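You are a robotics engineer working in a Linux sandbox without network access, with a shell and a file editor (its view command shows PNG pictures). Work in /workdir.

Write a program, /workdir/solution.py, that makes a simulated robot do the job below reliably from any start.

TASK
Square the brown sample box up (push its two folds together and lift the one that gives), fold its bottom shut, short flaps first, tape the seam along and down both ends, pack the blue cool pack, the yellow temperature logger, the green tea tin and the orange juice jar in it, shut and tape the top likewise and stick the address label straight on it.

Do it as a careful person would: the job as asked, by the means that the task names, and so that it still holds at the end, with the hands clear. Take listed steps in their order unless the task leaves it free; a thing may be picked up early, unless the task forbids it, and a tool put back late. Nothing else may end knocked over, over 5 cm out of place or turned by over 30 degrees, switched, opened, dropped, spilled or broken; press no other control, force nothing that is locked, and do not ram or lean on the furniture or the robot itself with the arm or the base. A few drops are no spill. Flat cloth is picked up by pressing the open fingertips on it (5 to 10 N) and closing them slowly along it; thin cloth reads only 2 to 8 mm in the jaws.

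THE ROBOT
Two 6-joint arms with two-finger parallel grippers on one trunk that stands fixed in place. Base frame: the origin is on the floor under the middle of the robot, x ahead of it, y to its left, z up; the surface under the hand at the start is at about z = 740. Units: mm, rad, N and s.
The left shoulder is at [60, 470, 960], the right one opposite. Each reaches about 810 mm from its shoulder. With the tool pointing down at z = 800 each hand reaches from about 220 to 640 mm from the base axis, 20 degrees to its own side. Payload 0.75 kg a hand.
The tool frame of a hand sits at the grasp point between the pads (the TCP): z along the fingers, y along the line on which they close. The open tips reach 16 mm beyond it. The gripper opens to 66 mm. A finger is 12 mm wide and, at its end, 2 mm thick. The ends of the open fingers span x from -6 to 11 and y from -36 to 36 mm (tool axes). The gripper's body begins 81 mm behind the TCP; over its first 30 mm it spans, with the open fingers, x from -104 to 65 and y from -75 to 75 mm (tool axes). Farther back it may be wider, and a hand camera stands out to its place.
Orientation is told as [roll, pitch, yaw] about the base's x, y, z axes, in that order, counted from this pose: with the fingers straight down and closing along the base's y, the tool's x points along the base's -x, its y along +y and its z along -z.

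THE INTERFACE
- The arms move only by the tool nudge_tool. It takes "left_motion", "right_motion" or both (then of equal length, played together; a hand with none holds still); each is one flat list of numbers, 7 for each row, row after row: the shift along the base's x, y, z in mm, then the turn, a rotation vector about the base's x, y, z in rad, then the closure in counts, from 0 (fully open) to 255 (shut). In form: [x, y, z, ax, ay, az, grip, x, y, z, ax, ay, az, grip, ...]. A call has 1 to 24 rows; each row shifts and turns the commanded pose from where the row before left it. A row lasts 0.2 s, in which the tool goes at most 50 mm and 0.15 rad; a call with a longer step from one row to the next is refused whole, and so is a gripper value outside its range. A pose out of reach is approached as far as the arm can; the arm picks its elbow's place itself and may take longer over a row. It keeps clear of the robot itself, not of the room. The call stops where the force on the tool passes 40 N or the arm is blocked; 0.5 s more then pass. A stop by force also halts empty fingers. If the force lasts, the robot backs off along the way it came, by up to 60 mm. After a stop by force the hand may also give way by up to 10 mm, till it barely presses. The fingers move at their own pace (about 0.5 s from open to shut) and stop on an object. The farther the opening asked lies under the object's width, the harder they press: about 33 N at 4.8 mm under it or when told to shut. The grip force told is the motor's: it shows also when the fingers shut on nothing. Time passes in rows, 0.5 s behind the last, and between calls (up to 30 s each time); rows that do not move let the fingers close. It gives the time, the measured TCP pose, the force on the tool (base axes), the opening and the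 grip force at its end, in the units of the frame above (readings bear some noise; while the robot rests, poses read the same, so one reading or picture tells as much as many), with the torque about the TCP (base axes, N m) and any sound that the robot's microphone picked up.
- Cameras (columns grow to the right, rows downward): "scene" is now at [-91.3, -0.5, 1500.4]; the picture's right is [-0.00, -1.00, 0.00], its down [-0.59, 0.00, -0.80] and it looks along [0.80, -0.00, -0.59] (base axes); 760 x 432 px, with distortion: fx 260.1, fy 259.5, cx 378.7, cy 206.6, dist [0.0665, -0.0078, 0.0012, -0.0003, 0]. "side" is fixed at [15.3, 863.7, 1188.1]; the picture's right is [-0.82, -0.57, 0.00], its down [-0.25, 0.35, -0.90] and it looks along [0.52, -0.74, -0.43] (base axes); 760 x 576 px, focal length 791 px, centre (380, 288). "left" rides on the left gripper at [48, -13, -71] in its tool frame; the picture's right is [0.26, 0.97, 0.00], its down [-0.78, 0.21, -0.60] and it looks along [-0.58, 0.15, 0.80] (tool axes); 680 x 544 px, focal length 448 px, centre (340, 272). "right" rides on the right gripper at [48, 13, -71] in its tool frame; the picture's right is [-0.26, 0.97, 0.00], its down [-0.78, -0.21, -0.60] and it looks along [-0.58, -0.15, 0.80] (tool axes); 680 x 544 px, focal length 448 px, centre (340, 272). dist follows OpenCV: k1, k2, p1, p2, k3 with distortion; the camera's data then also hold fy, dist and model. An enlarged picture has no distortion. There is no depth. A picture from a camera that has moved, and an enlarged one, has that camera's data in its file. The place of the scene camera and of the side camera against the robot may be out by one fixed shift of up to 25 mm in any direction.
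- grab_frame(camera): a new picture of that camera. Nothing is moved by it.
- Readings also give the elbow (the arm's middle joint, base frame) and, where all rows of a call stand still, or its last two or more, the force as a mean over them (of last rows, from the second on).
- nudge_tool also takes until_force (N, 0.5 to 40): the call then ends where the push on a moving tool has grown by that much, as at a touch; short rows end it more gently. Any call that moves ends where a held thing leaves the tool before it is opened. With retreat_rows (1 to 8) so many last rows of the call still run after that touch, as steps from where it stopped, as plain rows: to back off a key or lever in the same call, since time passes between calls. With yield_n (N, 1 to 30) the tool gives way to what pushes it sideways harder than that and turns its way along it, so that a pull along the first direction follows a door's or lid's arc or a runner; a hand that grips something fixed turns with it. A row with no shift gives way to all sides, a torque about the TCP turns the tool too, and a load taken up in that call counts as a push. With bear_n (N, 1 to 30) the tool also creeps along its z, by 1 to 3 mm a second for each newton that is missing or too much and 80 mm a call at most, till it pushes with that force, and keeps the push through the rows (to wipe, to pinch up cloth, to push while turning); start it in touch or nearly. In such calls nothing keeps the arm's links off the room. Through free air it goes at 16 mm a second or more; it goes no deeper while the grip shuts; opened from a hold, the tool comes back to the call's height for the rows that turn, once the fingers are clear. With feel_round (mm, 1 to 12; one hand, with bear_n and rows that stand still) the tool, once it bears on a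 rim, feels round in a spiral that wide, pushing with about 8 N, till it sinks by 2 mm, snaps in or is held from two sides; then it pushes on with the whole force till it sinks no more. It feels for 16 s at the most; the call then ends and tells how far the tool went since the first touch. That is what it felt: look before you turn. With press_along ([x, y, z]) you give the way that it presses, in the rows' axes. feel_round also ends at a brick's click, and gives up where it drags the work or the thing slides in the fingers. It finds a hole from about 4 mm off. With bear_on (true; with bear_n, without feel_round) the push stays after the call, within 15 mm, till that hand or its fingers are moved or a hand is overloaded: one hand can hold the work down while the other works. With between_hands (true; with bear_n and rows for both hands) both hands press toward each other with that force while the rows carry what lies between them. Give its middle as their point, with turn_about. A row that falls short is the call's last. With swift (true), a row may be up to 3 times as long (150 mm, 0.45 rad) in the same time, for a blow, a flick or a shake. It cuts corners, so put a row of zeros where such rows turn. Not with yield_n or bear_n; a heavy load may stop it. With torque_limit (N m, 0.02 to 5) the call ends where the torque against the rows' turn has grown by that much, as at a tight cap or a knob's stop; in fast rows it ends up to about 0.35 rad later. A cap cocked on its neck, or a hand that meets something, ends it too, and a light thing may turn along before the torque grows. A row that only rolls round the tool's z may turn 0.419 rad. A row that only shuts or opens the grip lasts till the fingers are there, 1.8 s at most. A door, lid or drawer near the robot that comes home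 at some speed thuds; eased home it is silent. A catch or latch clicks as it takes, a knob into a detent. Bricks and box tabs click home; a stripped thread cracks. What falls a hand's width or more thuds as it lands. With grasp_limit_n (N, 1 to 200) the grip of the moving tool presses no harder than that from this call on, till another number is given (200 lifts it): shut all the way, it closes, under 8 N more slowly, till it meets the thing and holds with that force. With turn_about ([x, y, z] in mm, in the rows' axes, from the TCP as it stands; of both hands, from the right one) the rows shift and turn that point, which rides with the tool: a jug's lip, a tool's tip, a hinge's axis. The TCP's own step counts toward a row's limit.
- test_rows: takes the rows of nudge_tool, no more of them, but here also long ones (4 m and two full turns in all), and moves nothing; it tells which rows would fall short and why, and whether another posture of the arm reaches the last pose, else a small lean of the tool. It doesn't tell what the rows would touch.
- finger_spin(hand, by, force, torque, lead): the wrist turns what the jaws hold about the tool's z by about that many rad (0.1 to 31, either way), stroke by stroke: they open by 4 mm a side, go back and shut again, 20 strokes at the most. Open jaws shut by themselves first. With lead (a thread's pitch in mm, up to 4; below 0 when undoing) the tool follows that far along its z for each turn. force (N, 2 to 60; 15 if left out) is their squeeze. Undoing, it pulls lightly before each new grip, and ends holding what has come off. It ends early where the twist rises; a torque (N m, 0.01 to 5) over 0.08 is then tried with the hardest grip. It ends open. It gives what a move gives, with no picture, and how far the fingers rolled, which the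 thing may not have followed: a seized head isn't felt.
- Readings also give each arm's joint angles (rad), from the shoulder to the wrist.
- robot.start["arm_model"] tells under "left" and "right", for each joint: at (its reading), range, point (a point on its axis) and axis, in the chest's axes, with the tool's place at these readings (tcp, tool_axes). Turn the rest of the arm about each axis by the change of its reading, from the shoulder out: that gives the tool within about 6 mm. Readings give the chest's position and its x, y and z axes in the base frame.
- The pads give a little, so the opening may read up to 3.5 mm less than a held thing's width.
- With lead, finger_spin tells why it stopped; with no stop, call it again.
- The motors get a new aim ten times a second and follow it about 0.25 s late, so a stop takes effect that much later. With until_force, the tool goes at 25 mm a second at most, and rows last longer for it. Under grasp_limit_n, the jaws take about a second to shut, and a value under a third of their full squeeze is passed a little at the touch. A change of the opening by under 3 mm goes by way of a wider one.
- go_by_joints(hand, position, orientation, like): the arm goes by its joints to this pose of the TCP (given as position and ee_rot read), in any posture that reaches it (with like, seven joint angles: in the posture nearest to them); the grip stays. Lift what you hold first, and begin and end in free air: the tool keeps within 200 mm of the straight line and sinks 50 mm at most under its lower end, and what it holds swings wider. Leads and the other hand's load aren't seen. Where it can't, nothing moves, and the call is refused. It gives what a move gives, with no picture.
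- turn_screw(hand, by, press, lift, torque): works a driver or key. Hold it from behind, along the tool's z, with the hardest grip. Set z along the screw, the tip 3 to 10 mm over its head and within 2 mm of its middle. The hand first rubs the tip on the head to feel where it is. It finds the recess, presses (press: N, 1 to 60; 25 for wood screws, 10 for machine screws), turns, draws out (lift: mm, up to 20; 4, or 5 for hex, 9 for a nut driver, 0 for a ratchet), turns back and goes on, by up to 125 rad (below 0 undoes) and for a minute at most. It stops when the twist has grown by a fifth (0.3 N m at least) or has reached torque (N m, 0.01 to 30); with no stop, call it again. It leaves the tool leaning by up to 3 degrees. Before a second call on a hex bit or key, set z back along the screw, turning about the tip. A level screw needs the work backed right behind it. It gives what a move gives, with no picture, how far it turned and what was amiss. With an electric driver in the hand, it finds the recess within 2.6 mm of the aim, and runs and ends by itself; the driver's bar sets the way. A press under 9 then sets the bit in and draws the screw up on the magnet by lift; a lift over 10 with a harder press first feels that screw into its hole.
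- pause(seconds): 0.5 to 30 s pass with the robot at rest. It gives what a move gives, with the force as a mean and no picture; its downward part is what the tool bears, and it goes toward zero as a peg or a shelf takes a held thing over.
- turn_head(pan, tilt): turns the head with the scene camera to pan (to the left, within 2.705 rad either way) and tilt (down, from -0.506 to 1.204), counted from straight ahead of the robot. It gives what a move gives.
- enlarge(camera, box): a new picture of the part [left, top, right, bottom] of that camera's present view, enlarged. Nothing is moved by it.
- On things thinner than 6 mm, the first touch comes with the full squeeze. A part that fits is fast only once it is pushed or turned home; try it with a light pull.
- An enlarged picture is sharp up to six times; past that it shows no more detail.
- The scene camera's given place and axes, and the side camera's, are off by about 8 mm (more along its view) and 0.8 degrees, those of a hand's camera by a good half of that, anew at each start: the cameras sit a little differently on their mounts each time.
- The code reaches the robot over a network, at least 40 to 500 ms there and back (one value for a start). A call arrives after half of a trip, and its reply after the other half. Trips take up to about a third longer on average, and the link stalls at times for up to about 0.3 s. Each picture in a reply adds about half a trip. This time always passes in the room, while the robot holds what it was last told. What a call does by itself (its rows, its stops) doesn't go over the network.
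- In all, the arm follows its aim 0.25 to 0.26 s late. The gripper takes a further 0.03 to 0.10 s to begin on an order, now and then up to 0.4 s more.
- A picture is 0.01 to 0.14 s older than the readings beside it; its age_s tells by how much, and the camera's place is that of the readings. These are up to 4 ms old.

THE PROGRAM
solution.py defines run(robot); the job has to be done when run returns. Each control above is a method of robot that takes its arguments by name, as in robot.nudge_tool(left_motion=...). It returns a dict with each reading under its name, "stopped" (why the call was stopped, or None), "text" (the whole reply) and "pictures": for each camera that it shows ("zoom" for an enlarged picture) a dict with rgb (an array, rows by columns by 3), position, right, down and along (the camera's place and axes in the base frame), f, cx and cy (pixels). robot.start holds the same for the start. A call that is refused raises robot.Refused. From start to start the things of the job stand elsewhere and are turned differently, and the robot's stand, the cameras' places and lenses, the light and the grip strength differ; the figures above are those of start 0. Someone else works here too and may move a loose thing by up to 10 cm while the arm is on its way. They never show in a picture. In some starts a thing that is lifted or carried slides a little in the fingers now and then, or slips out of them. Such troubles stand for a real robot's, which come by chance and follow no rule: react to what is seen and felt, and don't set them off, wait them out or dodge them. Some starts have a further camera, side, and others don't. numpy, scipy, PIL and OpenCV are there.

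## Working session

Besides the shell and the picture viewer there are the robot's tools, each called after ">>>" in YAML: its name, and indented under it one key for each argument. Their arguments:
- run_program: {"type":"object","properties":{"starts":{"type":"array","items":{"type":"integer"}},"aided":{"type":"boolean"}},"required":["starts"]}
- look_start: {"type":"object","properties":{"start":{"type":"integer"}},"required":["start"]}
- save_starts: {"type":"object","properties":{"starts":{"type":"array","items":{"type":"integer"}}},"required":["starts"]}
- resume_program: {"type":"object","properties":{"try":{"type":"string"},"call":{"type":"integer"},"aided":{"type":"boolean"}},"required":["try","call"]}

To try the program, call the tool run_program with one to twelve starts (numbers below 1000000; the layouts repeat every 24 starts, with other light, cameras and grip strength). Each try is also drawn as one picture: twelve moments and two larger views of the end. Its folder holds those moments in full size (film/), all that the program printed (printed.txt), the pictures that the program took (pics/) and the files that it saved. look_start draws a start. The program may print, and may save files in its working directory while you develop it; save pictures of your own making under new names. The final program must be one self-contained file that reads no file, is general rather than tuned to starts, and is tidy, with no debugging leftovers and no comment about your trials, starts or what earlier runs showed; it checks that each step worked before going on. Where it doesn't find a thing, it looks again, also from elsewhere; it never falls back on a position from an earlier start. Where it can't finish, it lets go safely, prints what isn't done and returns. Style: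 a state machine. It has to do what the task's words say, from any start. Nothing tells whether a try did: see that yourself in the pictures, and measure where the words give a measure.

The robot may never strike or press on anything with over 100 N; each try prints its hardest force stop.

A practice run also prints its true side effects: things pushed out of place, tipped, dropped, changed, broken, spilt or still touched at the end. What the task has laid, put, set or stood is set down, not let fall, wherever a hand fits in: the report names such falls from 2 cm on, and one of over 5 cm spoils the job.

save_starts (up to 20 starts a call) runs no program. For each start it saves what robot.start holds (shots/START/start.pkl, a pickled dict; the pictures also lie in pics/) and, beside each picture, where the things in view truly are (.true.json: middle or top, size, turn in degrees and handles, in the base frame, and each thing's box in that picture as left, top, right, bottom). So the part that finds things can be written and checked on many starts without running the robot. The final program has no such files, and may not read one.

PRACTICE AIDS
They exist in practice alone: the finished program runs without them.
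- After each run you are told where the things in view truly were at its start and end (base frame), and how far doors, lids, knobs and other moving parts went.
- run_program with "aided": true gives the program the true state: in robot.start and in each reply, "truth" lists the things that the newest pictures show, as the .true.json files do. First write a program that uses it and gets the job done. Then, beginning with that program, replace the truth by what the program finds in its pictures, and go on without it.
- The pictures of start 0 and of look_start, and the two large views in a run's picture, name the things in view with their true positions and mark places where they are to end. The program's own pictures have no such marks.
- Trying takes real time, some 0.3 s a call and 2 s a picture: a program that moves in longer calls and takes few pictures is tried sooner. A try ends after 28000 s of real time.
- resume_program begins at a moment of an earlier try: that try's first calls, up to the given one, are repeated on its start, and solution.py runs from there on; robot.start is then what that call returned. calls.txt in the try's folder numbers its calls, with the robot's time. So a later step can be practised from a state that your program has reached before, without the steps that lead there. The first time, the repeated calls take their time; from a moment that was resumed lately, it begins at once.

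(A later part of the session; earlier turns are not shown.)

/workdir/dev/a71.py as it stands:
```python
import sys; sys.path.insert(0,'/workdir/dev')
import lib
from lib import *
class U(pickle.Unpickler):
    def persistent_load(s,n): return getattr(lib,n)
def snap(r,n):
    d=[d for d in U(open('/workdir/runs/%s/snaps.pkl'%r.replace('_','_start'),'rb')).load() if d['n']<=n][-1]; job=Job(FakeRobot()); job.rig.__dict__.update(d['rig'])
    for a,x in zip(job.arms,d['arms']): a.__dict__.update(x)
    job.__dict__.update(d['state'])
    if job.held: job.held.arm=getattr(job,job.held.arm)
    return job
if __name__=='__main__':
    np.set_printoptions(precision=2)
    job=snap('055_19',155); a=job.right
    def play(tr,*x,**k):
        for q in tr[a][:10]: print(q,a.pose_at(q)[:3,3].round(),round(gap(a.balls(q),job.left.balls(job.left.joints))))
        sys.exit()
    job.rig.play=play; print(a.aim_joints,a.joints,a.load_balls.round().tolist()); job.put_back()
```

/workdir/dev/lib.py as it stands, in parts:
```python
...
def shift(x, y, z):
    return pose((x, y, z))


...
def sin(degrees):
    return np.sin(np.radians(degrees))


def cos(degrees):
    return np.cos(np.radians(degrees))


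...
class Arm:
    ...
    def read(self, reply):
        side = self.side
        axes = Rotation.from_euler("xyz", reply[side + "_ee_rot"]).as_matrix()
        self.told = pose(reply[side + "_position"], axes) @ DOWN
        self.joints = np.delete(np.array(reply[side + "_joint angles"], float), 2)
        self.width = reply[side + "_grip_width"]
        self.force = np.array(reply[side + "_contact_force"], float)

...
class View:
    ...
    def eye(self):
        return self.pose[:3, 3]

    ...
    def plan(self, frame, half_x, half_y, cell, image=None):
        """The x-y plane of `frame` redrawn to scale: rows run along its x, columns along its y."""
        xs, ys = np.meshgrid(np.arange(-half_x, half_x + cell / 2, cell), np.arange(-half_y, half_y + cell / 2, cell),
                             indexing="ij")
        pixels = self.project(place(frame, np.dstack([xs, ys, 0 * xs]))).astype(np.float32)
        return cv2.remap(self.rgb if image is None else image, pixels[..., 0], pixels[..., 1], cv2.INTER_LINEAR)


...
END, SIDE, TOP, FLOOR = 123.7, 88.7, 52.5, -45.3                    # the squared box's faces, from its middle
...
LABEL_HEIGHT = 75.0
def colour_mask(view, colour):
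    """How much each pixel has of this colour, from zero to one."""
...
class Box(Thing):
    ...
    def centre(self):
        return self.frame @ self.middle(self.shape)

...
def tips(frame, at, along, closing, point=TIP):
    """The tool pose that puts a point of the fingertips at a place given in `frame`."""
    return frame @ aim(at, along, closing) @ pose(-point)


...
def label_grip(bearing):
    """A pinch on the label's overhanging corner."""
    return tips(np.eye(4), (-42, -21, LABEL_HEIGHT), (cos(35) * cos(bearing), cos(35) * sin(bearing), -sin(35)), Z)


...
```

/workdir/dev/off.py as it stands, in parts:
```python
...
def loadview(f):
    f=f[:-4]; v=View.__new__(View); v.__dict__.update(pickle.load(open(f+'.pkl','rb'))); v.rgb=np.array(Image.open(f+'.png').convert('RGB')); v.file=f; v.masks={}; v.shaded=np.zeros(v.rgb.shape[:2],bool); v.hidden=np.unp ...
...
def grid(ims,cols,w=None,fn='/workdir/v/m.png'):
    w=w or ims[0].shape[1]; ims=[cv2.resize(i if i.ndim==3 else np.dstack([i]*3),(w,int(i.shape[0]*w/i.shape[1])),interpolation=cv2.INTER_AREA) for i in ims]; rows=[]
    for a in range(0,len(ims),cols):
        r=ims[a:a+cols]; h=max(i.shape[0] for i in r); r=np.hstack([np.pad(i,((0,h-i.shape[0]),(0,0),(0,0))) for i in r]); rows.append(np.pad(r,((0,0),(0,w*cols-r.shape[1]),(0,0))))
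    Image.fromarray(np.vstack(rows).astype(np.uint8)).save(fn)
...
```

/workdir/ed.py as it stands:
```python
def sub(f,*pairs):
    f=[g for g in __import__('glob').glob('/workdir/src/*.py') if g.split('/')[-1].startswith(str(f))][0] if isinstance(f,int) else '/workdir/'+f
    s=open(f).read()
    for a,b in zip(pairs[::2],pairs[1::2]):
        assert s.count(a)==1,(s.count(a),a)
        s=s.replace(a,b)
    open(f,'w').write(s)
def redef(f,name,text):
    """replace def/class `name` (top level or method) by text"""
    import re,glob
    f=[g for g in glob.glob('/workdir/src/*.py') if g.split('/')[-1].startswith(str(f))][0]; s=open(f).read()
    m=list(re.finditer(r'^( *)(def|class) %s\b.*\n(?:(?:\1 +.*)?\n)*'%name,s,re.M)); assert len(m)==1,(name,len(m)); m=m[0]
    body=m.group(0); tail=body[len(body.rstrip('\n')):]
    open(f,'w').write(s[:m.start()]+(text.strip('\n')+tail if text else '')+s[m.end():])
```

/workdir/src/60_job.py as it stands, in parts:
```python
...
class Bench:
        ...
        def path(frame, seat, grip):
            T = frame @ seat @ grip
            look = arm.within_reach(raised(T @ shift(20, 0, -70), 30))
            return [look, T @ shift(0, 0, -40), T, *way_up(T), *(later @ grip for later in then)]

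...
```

```bash
cd /workdir && python3 - <<'E'
from ed import *
sub(55,"""    return tips(np.eye(4), (-42, -21, LABEL_HEIGHT), (cos(35) * cos(bearing), cos(35) * sin(bearing), -sin(35)), Z)""",
"""    at = (np.interp(bearing, (45, 90), (-42, -50)), -21, LABEL_HEIGHT)
    return tips(np.eye(4), at, (cos(35) * cos(bearing), cos(35) * sin(bearing), -sin(35)), Z)""",
"A pinch on the label's overhanging corner.","A pinch on the label's overhanging corner, clear of the feeder's edge.")
E
awk '$1>=392 && $1<=412 || $2>=392 && $2<=412' runs/056_start10/notes.txt | ./f | cut -c1-260; ./lg 056_10 396 408 | cut -d'|' -f1 | ./f; ./tw 056_10 396 412 jar | ./f; grep -h -E "left the tool|slipped|heard: .*thud" runs/05[0-6]_start*/notes.txt | cut -c1-150
```

```text
 395 see box q 0.92 [377.2 -2] -2.2 [90 -32.8 -32.1 0.2 0.6] br[88.2 0.9 -0.5] ba[-84.9 1.6 -0.5] le[2.1 122.8 -0.5] ri[0.2 -121.4 -0.5] bbf=90 btf=-3
 397 see juice jar q 0.72 [391.6 214.7] 5.5 true off [2.7 0.4 30] yaw -11.2 tilt 0
 399 see juice jar q 0.89 [394.2 214.3] -0.6 true off [0.1 1.1 30] yaw -5.2 tilt 0
 ! 403 ['stopped in row 8 (left hand): the held thing left the tool; the commanded pose is now the measured one']
 T 403 pack stopped in row 8 (left hand): the held thing left the tool; the commanded pose is now the measured one
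 411 see box q 0.93 [377.3 -2] -2.3 [90.2 -32.4 -34.4 -0 0.6] br[88.1 1 -0.5] ba[-85 1.4 -0.5] le[1.8 122.8 -0.5] bbf=90 btf=-33 bw=90 fbf=90 ftf=-32 
396 713 l tip [297.5 489 1051.8] off [1.5 -1 -2.2] r[0.2 -0.6 -0.1] F[5.7 -1 2.6] w64 q4 1.65 
398 717 l tip [384.1 259.5 840.3] off [-3.3 1 -2.2] r[0.4 -0 -0] F[1.4 -0.5 2.8] w64 q4 0.78 
400 719 l tip [393.7 228.9 792.8] off [-0.6 1.1 -0.5] r[0.1 -0.3 -0.2] F[-5.9 3.1 3.3] w64 q4 0.71 
401 720 l tip [393.6 211.8 755.8] off [-0.5 0.3 -1] r[-0 0.2 -0.2] F[-5.4 2.7 2.3] w64 q4 0.64 
402 722 l tip [394.5 211.4 756.1] off [0.4 -0.1 -0.6] r[0.1 -0 -0.2] F[-3 2 2.2] w44 q4 0.64 
403 724 l tip [398.7 208.7 864.4] off [0 -0.2 0.3] r[-0.1 0 0] F[1.5 0.2 2.5] w0 q4 0.87 
404 726 l tip [398.3 208.7 863.3] off [-0.5 -0.2 -0.7] r[-0.1 0 0] F[1.1 0 2.1] w0 q4 0.87 
405 730 l tip [392.2 211.3 1012.2] off [-6.5 2.4 -11.6] r[0.5 1.5 -0.2] F[-0.7 -1 -4.6] w10 q4 1.32 
406 733 l tip [289.6 492.6 1044.5] off [-6.4 2.6 -9.5] r[-1.2 -0.1 0.9] F[5.5 0.7 2.5] w10 q4 1.64 
407 734 l tip [289.5 492.5 1044.3] off [-6.5 2.5 -9.7] r[-1.2 -0.1 1] F[5.2 0.2 2.2] w10 q4 1.64 
408 738 l tip [377.7 51.7 989.1] off [1.4 -0.6 -4] r[-0.6 -0 0.4] F[-7.5 6 -2.7] w10 q4 1.51 
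396 nudge 713 | jar [383, 222, 770] yaw 175 tilt 0 
397 enlar 0 | jar [383, 222, 770] yaw 175 tilt 0 
398 nudge 717 bbf=90 btf=-33 bw=90 fbf=90 ftf=-32 lbf=90 lw=90 | jar [383, 222, 770] yaw 175 tilt 0 
399 grab_ 0 bbf=90 btf=-33 bw=90 fbf=90 ftf=-32 lbf=90 lw=90 | jar [383, 222, 770] yaw 175 tilt 0 
400 nudge 719 bbf=90 btf=-33 bw=90 fbf=90 ftf=-32 lbf=90 lw=90 rbf=90 | jar [383, 222, 770] yaw 175 tilt 0 
401 nudge 720 bbf=90 btf=-33 bw=90 fbf=90 ftf=-32 lbf=90 lw=90 rbf=90 | jar [383, 222, 770] yaw 175 tilt 0 
402 nudge 722 bbf=90 btf=-33 bw=90 fbf=90 ftf=-32 lbf=90 lw=90 rbf=90 | jar [384, 221, 771] yaw 175 tilt 0 
403 nudge 724 bbf=90 btf=-33 bw=90 fbf=90 ftf=-32 lbf=90 lw=90 rbf=90 | jar [378, 213, 770] yaw -170 tilt 0 
404 nudge 726 bbf=90 btf=-33 bw=90 fbf=90 ftf=-32 lbf=90 lw=90 rbf=90 | jar [378, 213, 770] yaw -170 tilt 0 
405 nudge 730 bbf=90 btf=-33 bw=90 fbf=90 ftf=-32 lbf=90 lw=90 | jar [378, 213, 770] yaw -170 tilt 0 
406 nudge 733 | jar [378, 213, 770] yaw -170 tilt 0 
407 pause 734 | jar [378, 213, 770] yaw -170 tilt 0 
408 nudge 738 bbf=90 btf=-33 bw=90 fbf=90 ftf=-32 lbf=90 lw=90 | jar [378, 213, 770] yaw -170 tilt 0 
409 grab_ 0 bbf=90 btf=-33 bw=90 fbf=90 ftf=-32 lbf=90 lw=90 | jar [378, 213, 770] yaw -170 tilt 0 
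410 pause 739 bbf=90 btf=-33 bw=90 fbf=90 ftf=-32 lbf=90 lw=90 | jar [378, 213, 770] yaw -170 tilt 0 
411 enlar 0 bbf=90 btf=-33 bw=90 fbf=90 ftf=-32 lbf=90 lw=90 | jar [378, 213, 770] yaw -170 tilt 0 
412 nudge 743 btf=-33 bw=90 ftf=-32 lbf=90 lw=90 rbf=90 rw=90 | jar [378, 213, 770] yaw -170 tilt 0 
  ! 246 ['stopped in row 8 (left hand): the held thing left the tool; the commanded pose is now the measured one']
  ! 504 ['stopped in row 1 (right hand): the held thing left the tool; the commanded pose is now the measured one']
  ! 403 ['stopped in row 8 (left hand): the held thing left the tool; the commanded pose is now the measured one']
  T 403 pack stopped in row 8 (left hand): the held thing left the tool; the commanded pose is now the measured one
```

```bash
cd /workdir && grep -l -E "left the tool|slipped|thud" runs/*/notes.txt | while read f; do echo $f $(grep -E "^  (!|T) .*(left the tool|slipped|thud)" $f | cut -c1-70 | head -2); done | cut -c1-200; grep -c "see juice jar" runs/05[0-6]_start*/notes.txt | grep -vc ":0"; grep -h "see juice jar" runs/05[3-6]_start*/notes.txt | awk '{print $6}' | sort | tr '\n' ' '; cat pk
```

```text
runs/051_start2/notes.txt ! 246 ['stopped in row 8 (left hand): the held thing left the tool;
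runs/053_start7/notes.txt ! 504 ['stopped in row 1 (right hand): the held thing left the tool;
runs/056_start10/notes.txt ! 403 ['stopped in row 8 (left hand): the held thing left the tool; T 403 pack stopped in row 8 (left hand): the held thing left the too
19
0.00 0.60 0.66 0.67 0.68 0.68 0.72 0.72 0.73 0.74 0.74 0.75 0.77 0.77 0.78 0.83 0.84 0.85 0.87 0.89 0.89 0.96 0.97 0.98 #!/usr/bin/env python3
# pk run : true item places in the box frame (across, along, height, yaw, tilt) after each pack state
import sys,pickle,glob
sys.path.insert(0,'/workdir/dev')
import lib
from lib import *
class U(pickle.Unpickler):
    def persistent_load(s,n): return getattr(lib,n)
for r in sorted(glob.glob('/workdir/runs/'+sys.argv[1].replace('_','_start')+'*')):
    T={}; last={}; out=[]
    S={d['n']:d for d in U(open(r+'/snaps.pkl','rb')).load()}
    for n,name,k,rep,pics in pickle.load(open(r+'/log.pkl','rb')):
        T.update({t['name']:t for t in rep.get('truth',[]) if 'centre' in t or 'top' in t})
        if name=='pause' and n in S and S[n]['state']['box'].stage=='top' and 'brown sample box inside' in T:
            b=T['brown sample box inside']; B=inverse(on_table(*b['top'][:2],wrap(b['yaw']+90-20,180)+20))
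            for nm,t in T.items():
                p=place(B,t.get('centre',(0,0,0)))
                if nm.split()[-1] in('pack','logger','tin','jar') and abs(p[:2]).max()<110 and S[n]['state']['state'] in('pack','fold_short_flaps','fold_long_flaps') and np.linalg.norm(p-last.get(nm,999))>2.5:
                    last[nm]=p; out.append('%d:%s(%.0f,%.0f,%.0f y%.0f t%d)'%(n,nm.split()[-1],*p,wrap(t['yaw']-b['yaw'],90),t['tilt']))
    print(r.split('/')[-1],*out)
```

```bash
cd /workdir && awk '$1>=240 && $1<=247 || $2>=240 && $2<=247' runs/051_start2/notes.txt | ./f | cut -c1-160; ./lg 051_2 243 246 | cut -d'|' -f1 | ./f; ./tw 051_2 244 246 pack logger tin jar | ./f | cut -d'|' -f2-; ./pk 056 | cut -c1-330; ./fv 056_10:397,399 056_12:$(grep -m1 "see juice jar" runs/056_start12/notes.txt | awk '{print $1}') 056_13:$(grep "see juice jar" runs/056_start13/notes.txt | awk '{print $1}' | head -2 | paste -sd,)
```

```text
 240 see cool pack q 1.00 [389.7 285.4] 22.2 true off [2 0.2 12] yaw -1.0 tilt 0
 242 see cool pack q 1.00 [390.8 286.6] 22.1 true off [0.6 -0.5 12] yaw -0.8 tilt 0
 ! 246 ['stopped in row 8 (left hand): the held thing left the tool; the commanded pose is now the measured one']
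243 452 l tip [401.9 292 781.6] off [0 0.9 -0.6] r[0.1 -0.4 -0] F[0.9 0.4 2.6] w66 q4 1.14 
244 453 l tip [389.6 285.4 745.1] off [0.5 -0.6 0.5] r[0.2 -0.3 0] F[2.6 -0.5 2.5] w66 q4 1.04 
245 455 l tip [389.3 285 744.8] off [0.1 -1 0.2] r[0.1 -0.3 -0.1] F[-0.2 0.9 7] w54 q4 1.04 
246 457 l tip [393.6 284.1 840.6] off [0 -0.4 0.4] r[-0 -0 0] F[2.1 -0.7 3.3] w0 q4 1.26 
 pack [388, 288, 752] yaw 22 tilt 0 | gger [515, 210, 750] yaw -64 tilt 0 | tin [422, 
 pack [389, 287, 752] yaw 22 tilt 0 | gger [515, 210, 750] yaw -64 tilt 0 | tin [422, 
 pack [388, 288, 752] yaw 24 tilt 0 | gger [515, 210, 750] yaw -64 tilt 0 | tin [422, 
056_start10 347:pack(-6,-6,19 y1 t0) 370:logger(-6,-1,41 y1 t0) 394:logger(-9,-0,41 y1 t0) 394:tin(58,-1,24 y9 t0)
056_start11
056_start12 282:pack(-7,-1,19 y0 t0) 304:logger(-5,-3,41 y1 t0) 325:logger(-8,-1,41 y-1 t0) 325:tin(58,-2,24 y-29 t0) 351:jar(-63,-1,34 y0 t0)
056_start13 321:pack(-6,-3,19 y1 t0) 344:logger(-7,-3,41 y1 t0) 366:tin(58,-3,24 y16 t0) 393:jar(-63,1,34 y0 t0)
056_start14 282:pack(-3,-3,19 y1 t0) 306:pack(-9,-3,19 y2 t0) 306:logger(-9,-2,41 y2 t0) 330:tin(58,-1,24 y-39 t0) 353:jar(-63,-3,34 y1 t0)
056_start19 288:pack(-6,-3,19 y0 t0) 328:logger(-6,-1,41 y0 t0) 354:logger(-12,-8,41 y-3 t0) 354:tin(58,-1,24 y-16 t0) 378:jar(-63,-1,34 y1 t0)
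056_start2 270:pack(-3,-3,19 y1 t0) 293:logger(-3,-2,41 y1 t0) 333:pack(-7,-2,19 y3 t0) 333:logger(-7,-2,41 y3 t0) 361:tin(58,-2,24 y-16 t0) 405:jar(-63,-3,34 y1 t0)
056_start3 291:pack(-7,-1,19 y-1 t0) 318:logger(-8,-2,41 y0 t0) 341:logger(-11,-0,41 y-1 t0) 341:tin(58,-1,24 y-42 t0) 364:jar(-63,2,34 y1 t0)
```

View /workdir/v/m.png

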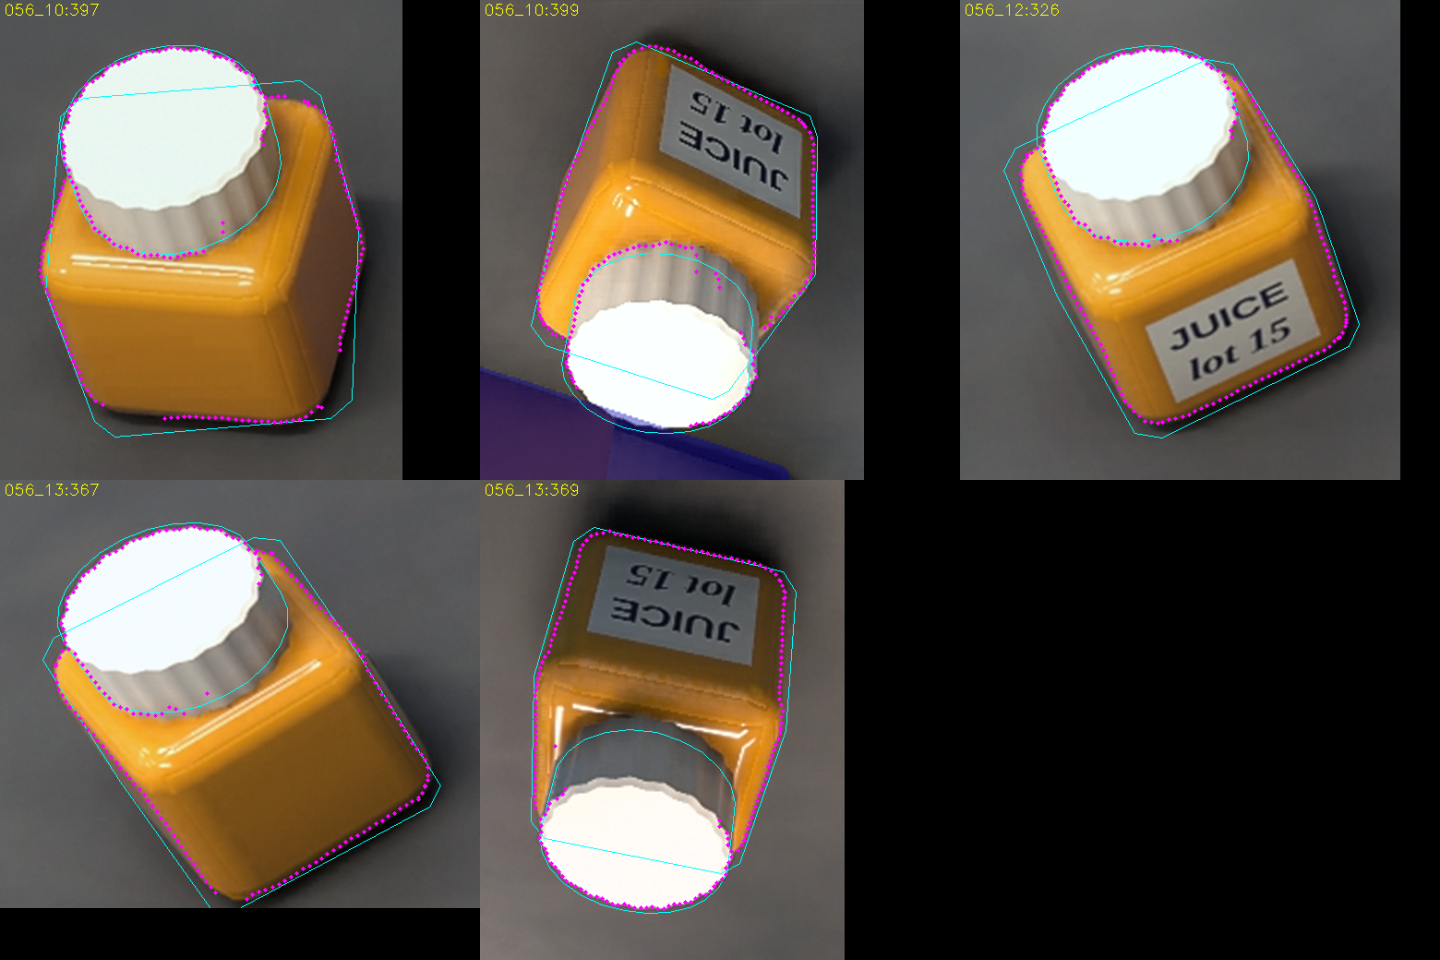

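```bash
cd /workdir && sed -n 19,40p dev/off.py | cut -c1-420; cat > /tmp/t.py <<'E'
import sys; sys.path.insert(0,'/workdir/dev')
from a71 import *
import re
ims=[]
for r in ('056_10','056_12','056_13','056_14','056_19','056_2','056_3'):
    d='/workdir/runs/'+r.replace('_','_start'); n=int(re.findall(r'== check_packed top call (\d+)',open(d+'/notes.txt').read())[-1])
    f=[f for f in sorted(glob.glob(d+'/views/*left.png')) if int(f.split('/')[-1][:4])>n][0]; v=loadview(f); j=snap(r,n)
    F=j.box.centre@shift(0,0,FLOOR+50)
    ims+=[np.vstack([v.plan(F,90,110,1),np.dstack([v.plan(F,90,110,1,colour_mask(v,c))*255 for c in('orange','white','white')])])]
grid(ims,7)
E
python3 /tmp/t.py
```

```text
    for p in parts: cv2.polylines(im,[cv2.convexHull(Q(v.project(p)))],True,(0,255,255),1)
    for p in o.found[o.good]: cv2.circle(im,tuple(Q(p).tolist()),2,(255,0,255),-1)
    return np.pad(im,((0,0),(0,max(0,520-im.shape[1])),(0,0)))
def allthings(): return {t.name:t for t in [Box(),tape_gun(),Label(),*goods()]}
def loadfits(run):
    r='/workdir/runs/'+run.replace('_','_start'); out=[]
    for f in pickle.load(open(r+'/fits.pkl','rb')):
        f['run']=r; out.append(f)
    return out
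def openfit(f):
    t=allthings()[f['name']]; t.shape,t.play=f['shape'].copy(),f['play'].copy()
    if f['stage']: t.stage=f['stage']
    vs=[loadview(f"{f['run']}/views/{tag}.pkl") for tag in f['views']]
    for v,s in zip(vs,f['shaded']): v.shaded=np.unpackbits(s)[:v.hidden.size].reshape(v.hidden.shape)>0
    return t,vs
```

View /workdir/v/m.png

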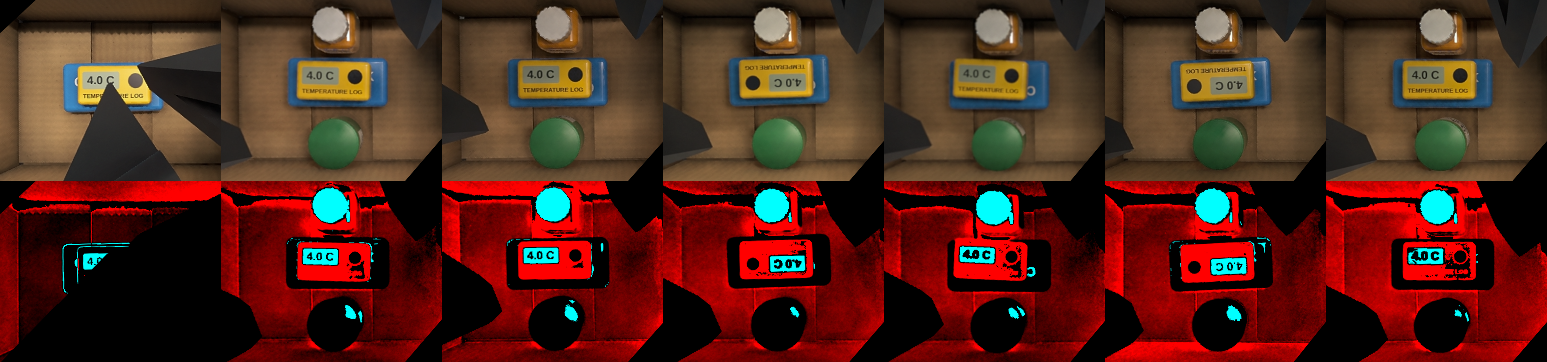

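```bash
cd /workdir && wc -l src/*.py && cat src/30_vision.py
```

```text
   134 src/10_geometry.py
   398 src/20_arm.py
   164 src/30_vision.py
   144 src/40_calibrate.py
   293 src/50_things.py
   125 src/55_paths.py
   855 src/60_job.py
  2113 total
# ---------------------------------------------------------------- pictures

def camera_pose(picture):
    axes = np.column_stack([picture["right"], picture["down"], picture["along"]])
    return pose(picture["position"], Rotation.from_matrix(axes).as_matrix())


class View:
    """A picture, free of distortion, with the pose of its camera."""

    def __init__(self, picture, gains=(1, 1, 1)):
        self.pose = camera_pose(picture)
        self.focal = vec(picture["f"], picture.get("fy", picture["f"]))
        self.centre = vec(picture["cx"], picture["cy"]) - 0.5
        self.rgb = np.uint8(np.clip(picture["rgb"] * vec(*gains) + 0.5, 0, 255))
        if picture.get("dist") is not None:
            lens = np.array([[self.focal[0], 0, self.centre[0]], [0, self.focal[1], self.centre[1]], [0, 0, 1]])
            self.rgb = cv2.undistort(self.rgb, lens, np.array(picture["dist"], float))
        self.joints = self.told = None
        self.masks = {}
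        self.hidden = self.shaded = np.zeros(self.rgb.shape[:2], bool)      # by the robot, by other things

    @property
    def eye(self):
        return self.pose[:3, 3]

    def pixels(self, seen):
        """Pixels of points given in the camera's axes."""
        return seen[..., :2] / np.maximum(seen[..., 2:], 1.0) * self.focal + self.centre

    def project(self, points):
        return self.pixels(place(inverse(self.pose), points))

    def rays(self, pixels):
        flat = (np.asarray(pixels, float) - self.centre) / self.focal
        return np.concatenate([flat, np.ones_like(flat[..., :1])], -1) @ self.pose[:3, :3].T

    def at_height(self, pixels, z):
        rays = self.rays(pixels)
        return self.eye + rays * (z - self.eye[2]) / rays[..., 2:]

    def plan(self, frame, half_x, half_y, cell, image=None):
        """The x-y plane of `frame` redrawn to scale: rows run along its x, columns along its y."""
        xs, ys = np.meshgrid(np.arange(-half_x, half_x + cell / 2, cell), np.arange(-half_y, half_y + cell / 2, cell),
                             indexing="ij")
        pixels = self.project(place(frame, np.dstack([xs, ys, 0 * xs]))).astype(np.float32)
        return cv2.remap(self.rgb if image is None else image, pixels[..., 0], pixels[..., 1], cv2.INTER_LINEAR)


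def sample(image, pixels, outside=0.0):
    return ndimage.map_coordinates(image, [pixels[..., 1], pixels[..., 0]], order=1, cval=outside, output=float)


def paint(image, pixels, value):
    """Fills the convex hull of these pixels; gives the numbers of its corners."""
    order = cv2.convexHull(np.float32(pixels), returnPoints=False)[:, 0]
    cv2.fillConvexPoly(image, np.int32(np.clip(pixels[order], -9000, 9000).round()), value)
    return order


def finger_mask(arm, view, margin):
    """Where the fingers are in a picture of their own hand's camera."""
    mask = np.zeros(view.rgb.shape[:2], np.uint8)
    for corners in arm.fingers():
        paint(mask, view.pixels(place(inverse(arm.mount), corners)), 1)
    return cv2.dilate(mask, np.ones((2 * margin + 1,) * 2, np.uint8))


def robot_mask(arms, view):
    """Where the robot itself is in a picture from its head."""
    mask = np.zeros(view.rgb.shape[:2], np.uint8)
    paint(mask, view.project([(x, y, 840) for x in (0, 192) for y in (-700, 700)]), 1)
    for arm in arms:
        for corners in arm.fingers():
            paint(mask, view.project(place(arm.now, corners)), 1)
        for *centre, radius in np.delete(arm.balls(arm.joints), len(HAND_BALLS) + np.arange(len(arm.load_balls)), axis=0):
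            rim = [centre + (radius + 5) * view.pose[:3, :2] @ (cos(a), sin(a)) for a in range(0, 360, 30)]
            paint(mask, view.project(rim), 1)
    return cv2.dilate(mask, np.ones((5, 5), np.uint8))


def hsv(rgb):
    """Hue in degrees from -60 to 300, saturation and value from 0 to 1."""
    hue, saturation, value = cv2.split(cv2.cvtColor(rgb.astype(np.float32) / 255, cv2.COLOR_RGB2HSV))
    return (hue + 60) % 360 - 60, saturation, value


def white_balance(rgb):
    """The gains that make the table and the robot grey."""
    _, saturation, value = hsv(rgb)
    grey = np.median([(70, 70, 70), *rgb[(saturation < 0.3) & (value > 0.12) & (value < 0.6)][::20]], axis=0)
    return grey.mean() / grey


def warmth(rgb):
    """High on card, low on the table and on the fingers."""
    smooth = cv2.GaussianBlur(rgb.astype(np.float32), (0, 0), 0.8)
    return smooth[..., 0] - 0.6 * smooth[..., 2]


def card_mask(rgb):
    hue, saturation, value = hsv(cv2.GaussianBlur(rgb, (0, 0), 0.8))
    return (hue > 14) & (hue < 46) & (saturation > 0.28) & (saturation < 0.72) & (value > 0.3)


class Edges:
    """Points along straight edges; each edge is (start, end, direction toward its darker side)."""

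    def __init__(self, edges, spacing):
        points, along, outward, index = [], [], [], []
        for i, (start, end, dark) in enumerate(edges):
            count = max(2, int(np.linalg.norm(np.subtract(end, start)) / spacing))
            points.append(np.linspace(start, end, count))
            along += [unit(np.subtract(end, start))] * count
            outward += [dark] * count
            index += [i] * count
        self.points, self.along = np.vstack(points), np.array(along)
        self.outward, self.index = np.array(outward, float), np.array(index)

    def search(self, view, seen_from, image, reach, hidden=None, contrast=14.0):
        """Looks across the edges, placed in the camera's axes by `seen_from`, for the steepest fall of `image`."""
        pixels = view.pixels(place(seen_from, self.points))
        tangent = view.pixels(place(seen_from, self.points + self.along)) - pixels
        normal = tangent[:, ::-1] * (1, -1) / (np.linalg.norm(tangent, axis=1, keepdims=True) + 1e-9)
        outward = view.pixels(place(seen_from, self.points + self.outward)) - pixels
        normal *= np.sign((outward * normal).sum(1, keepdims=True))
        offsets = np.arange(-reach - 1, reach + 1.01, 0.5)
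        lines = pixels[:, None] + normal[:, None] * offsets[:, None]
        values = sample(image, lines, np.nan)
        if hidden is not None:
            values[sample(hidden, lines) > 0] = np.nan
        fall = np.nan_to_num(values[:, :-4] - values[:, 4:])
        peak = fall.max(1, keepdims=True)
        near = np.abs(np.arange(fall.shape[1]) - fall.argmax(1)[:, None]) < 4
        weight = np.maximum(fall - 0.6 * peak, 0) * near + 1e-9
        found = pixels + normal * ((weight * offsets[2:-2]).sum(1) / weight.sum(1))[:, None]
        good = peak[:, 0] > contrast
        return Match(view, self.points[good], found[good], normal[good])


class Match:
    """Model points, and the edges that were found for them in a picture."""

    def __init__(self, view, points, found, normal):
        self.view, self.points, self.found, self.normal = view, points, found, normal

    def misses(self, seen_from):
        return ((self.view.pixels(place(seen_from, self.points)) - self.found) * self.normal).sum(1)


def robust_fit(misses, start, spread, scale, prior=None, rounds=4):
    """Least squares that discounts misses beyond `scale` and holds the values within `spread` of `prior`."""
    values, spread = np.array(start, float), np.asarray(spread, float)
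    prior = np.zeros(len(values)) if prior is None else prior
    for _ in range(rounds):
        miss = misses(values)
        slopes = np.column_stack([(misses(values + d) - miss) * 1e3 for d in np.diag(spread * 1e-3)])
        change = np.zeros(len(values))
        for _ in range(4):
            weight = 1 / (scale ** 2 + (miss + slopes @ change) ** 2)
            change = -np.linalg.solve(slopes.T @ (slopes * weight[:, None]) + np.eye(len(values)) * 9,
                                      slopes.T @ (miss * weight) + (values - prior) / spread * 9)
        values += change * spread
    return values
```

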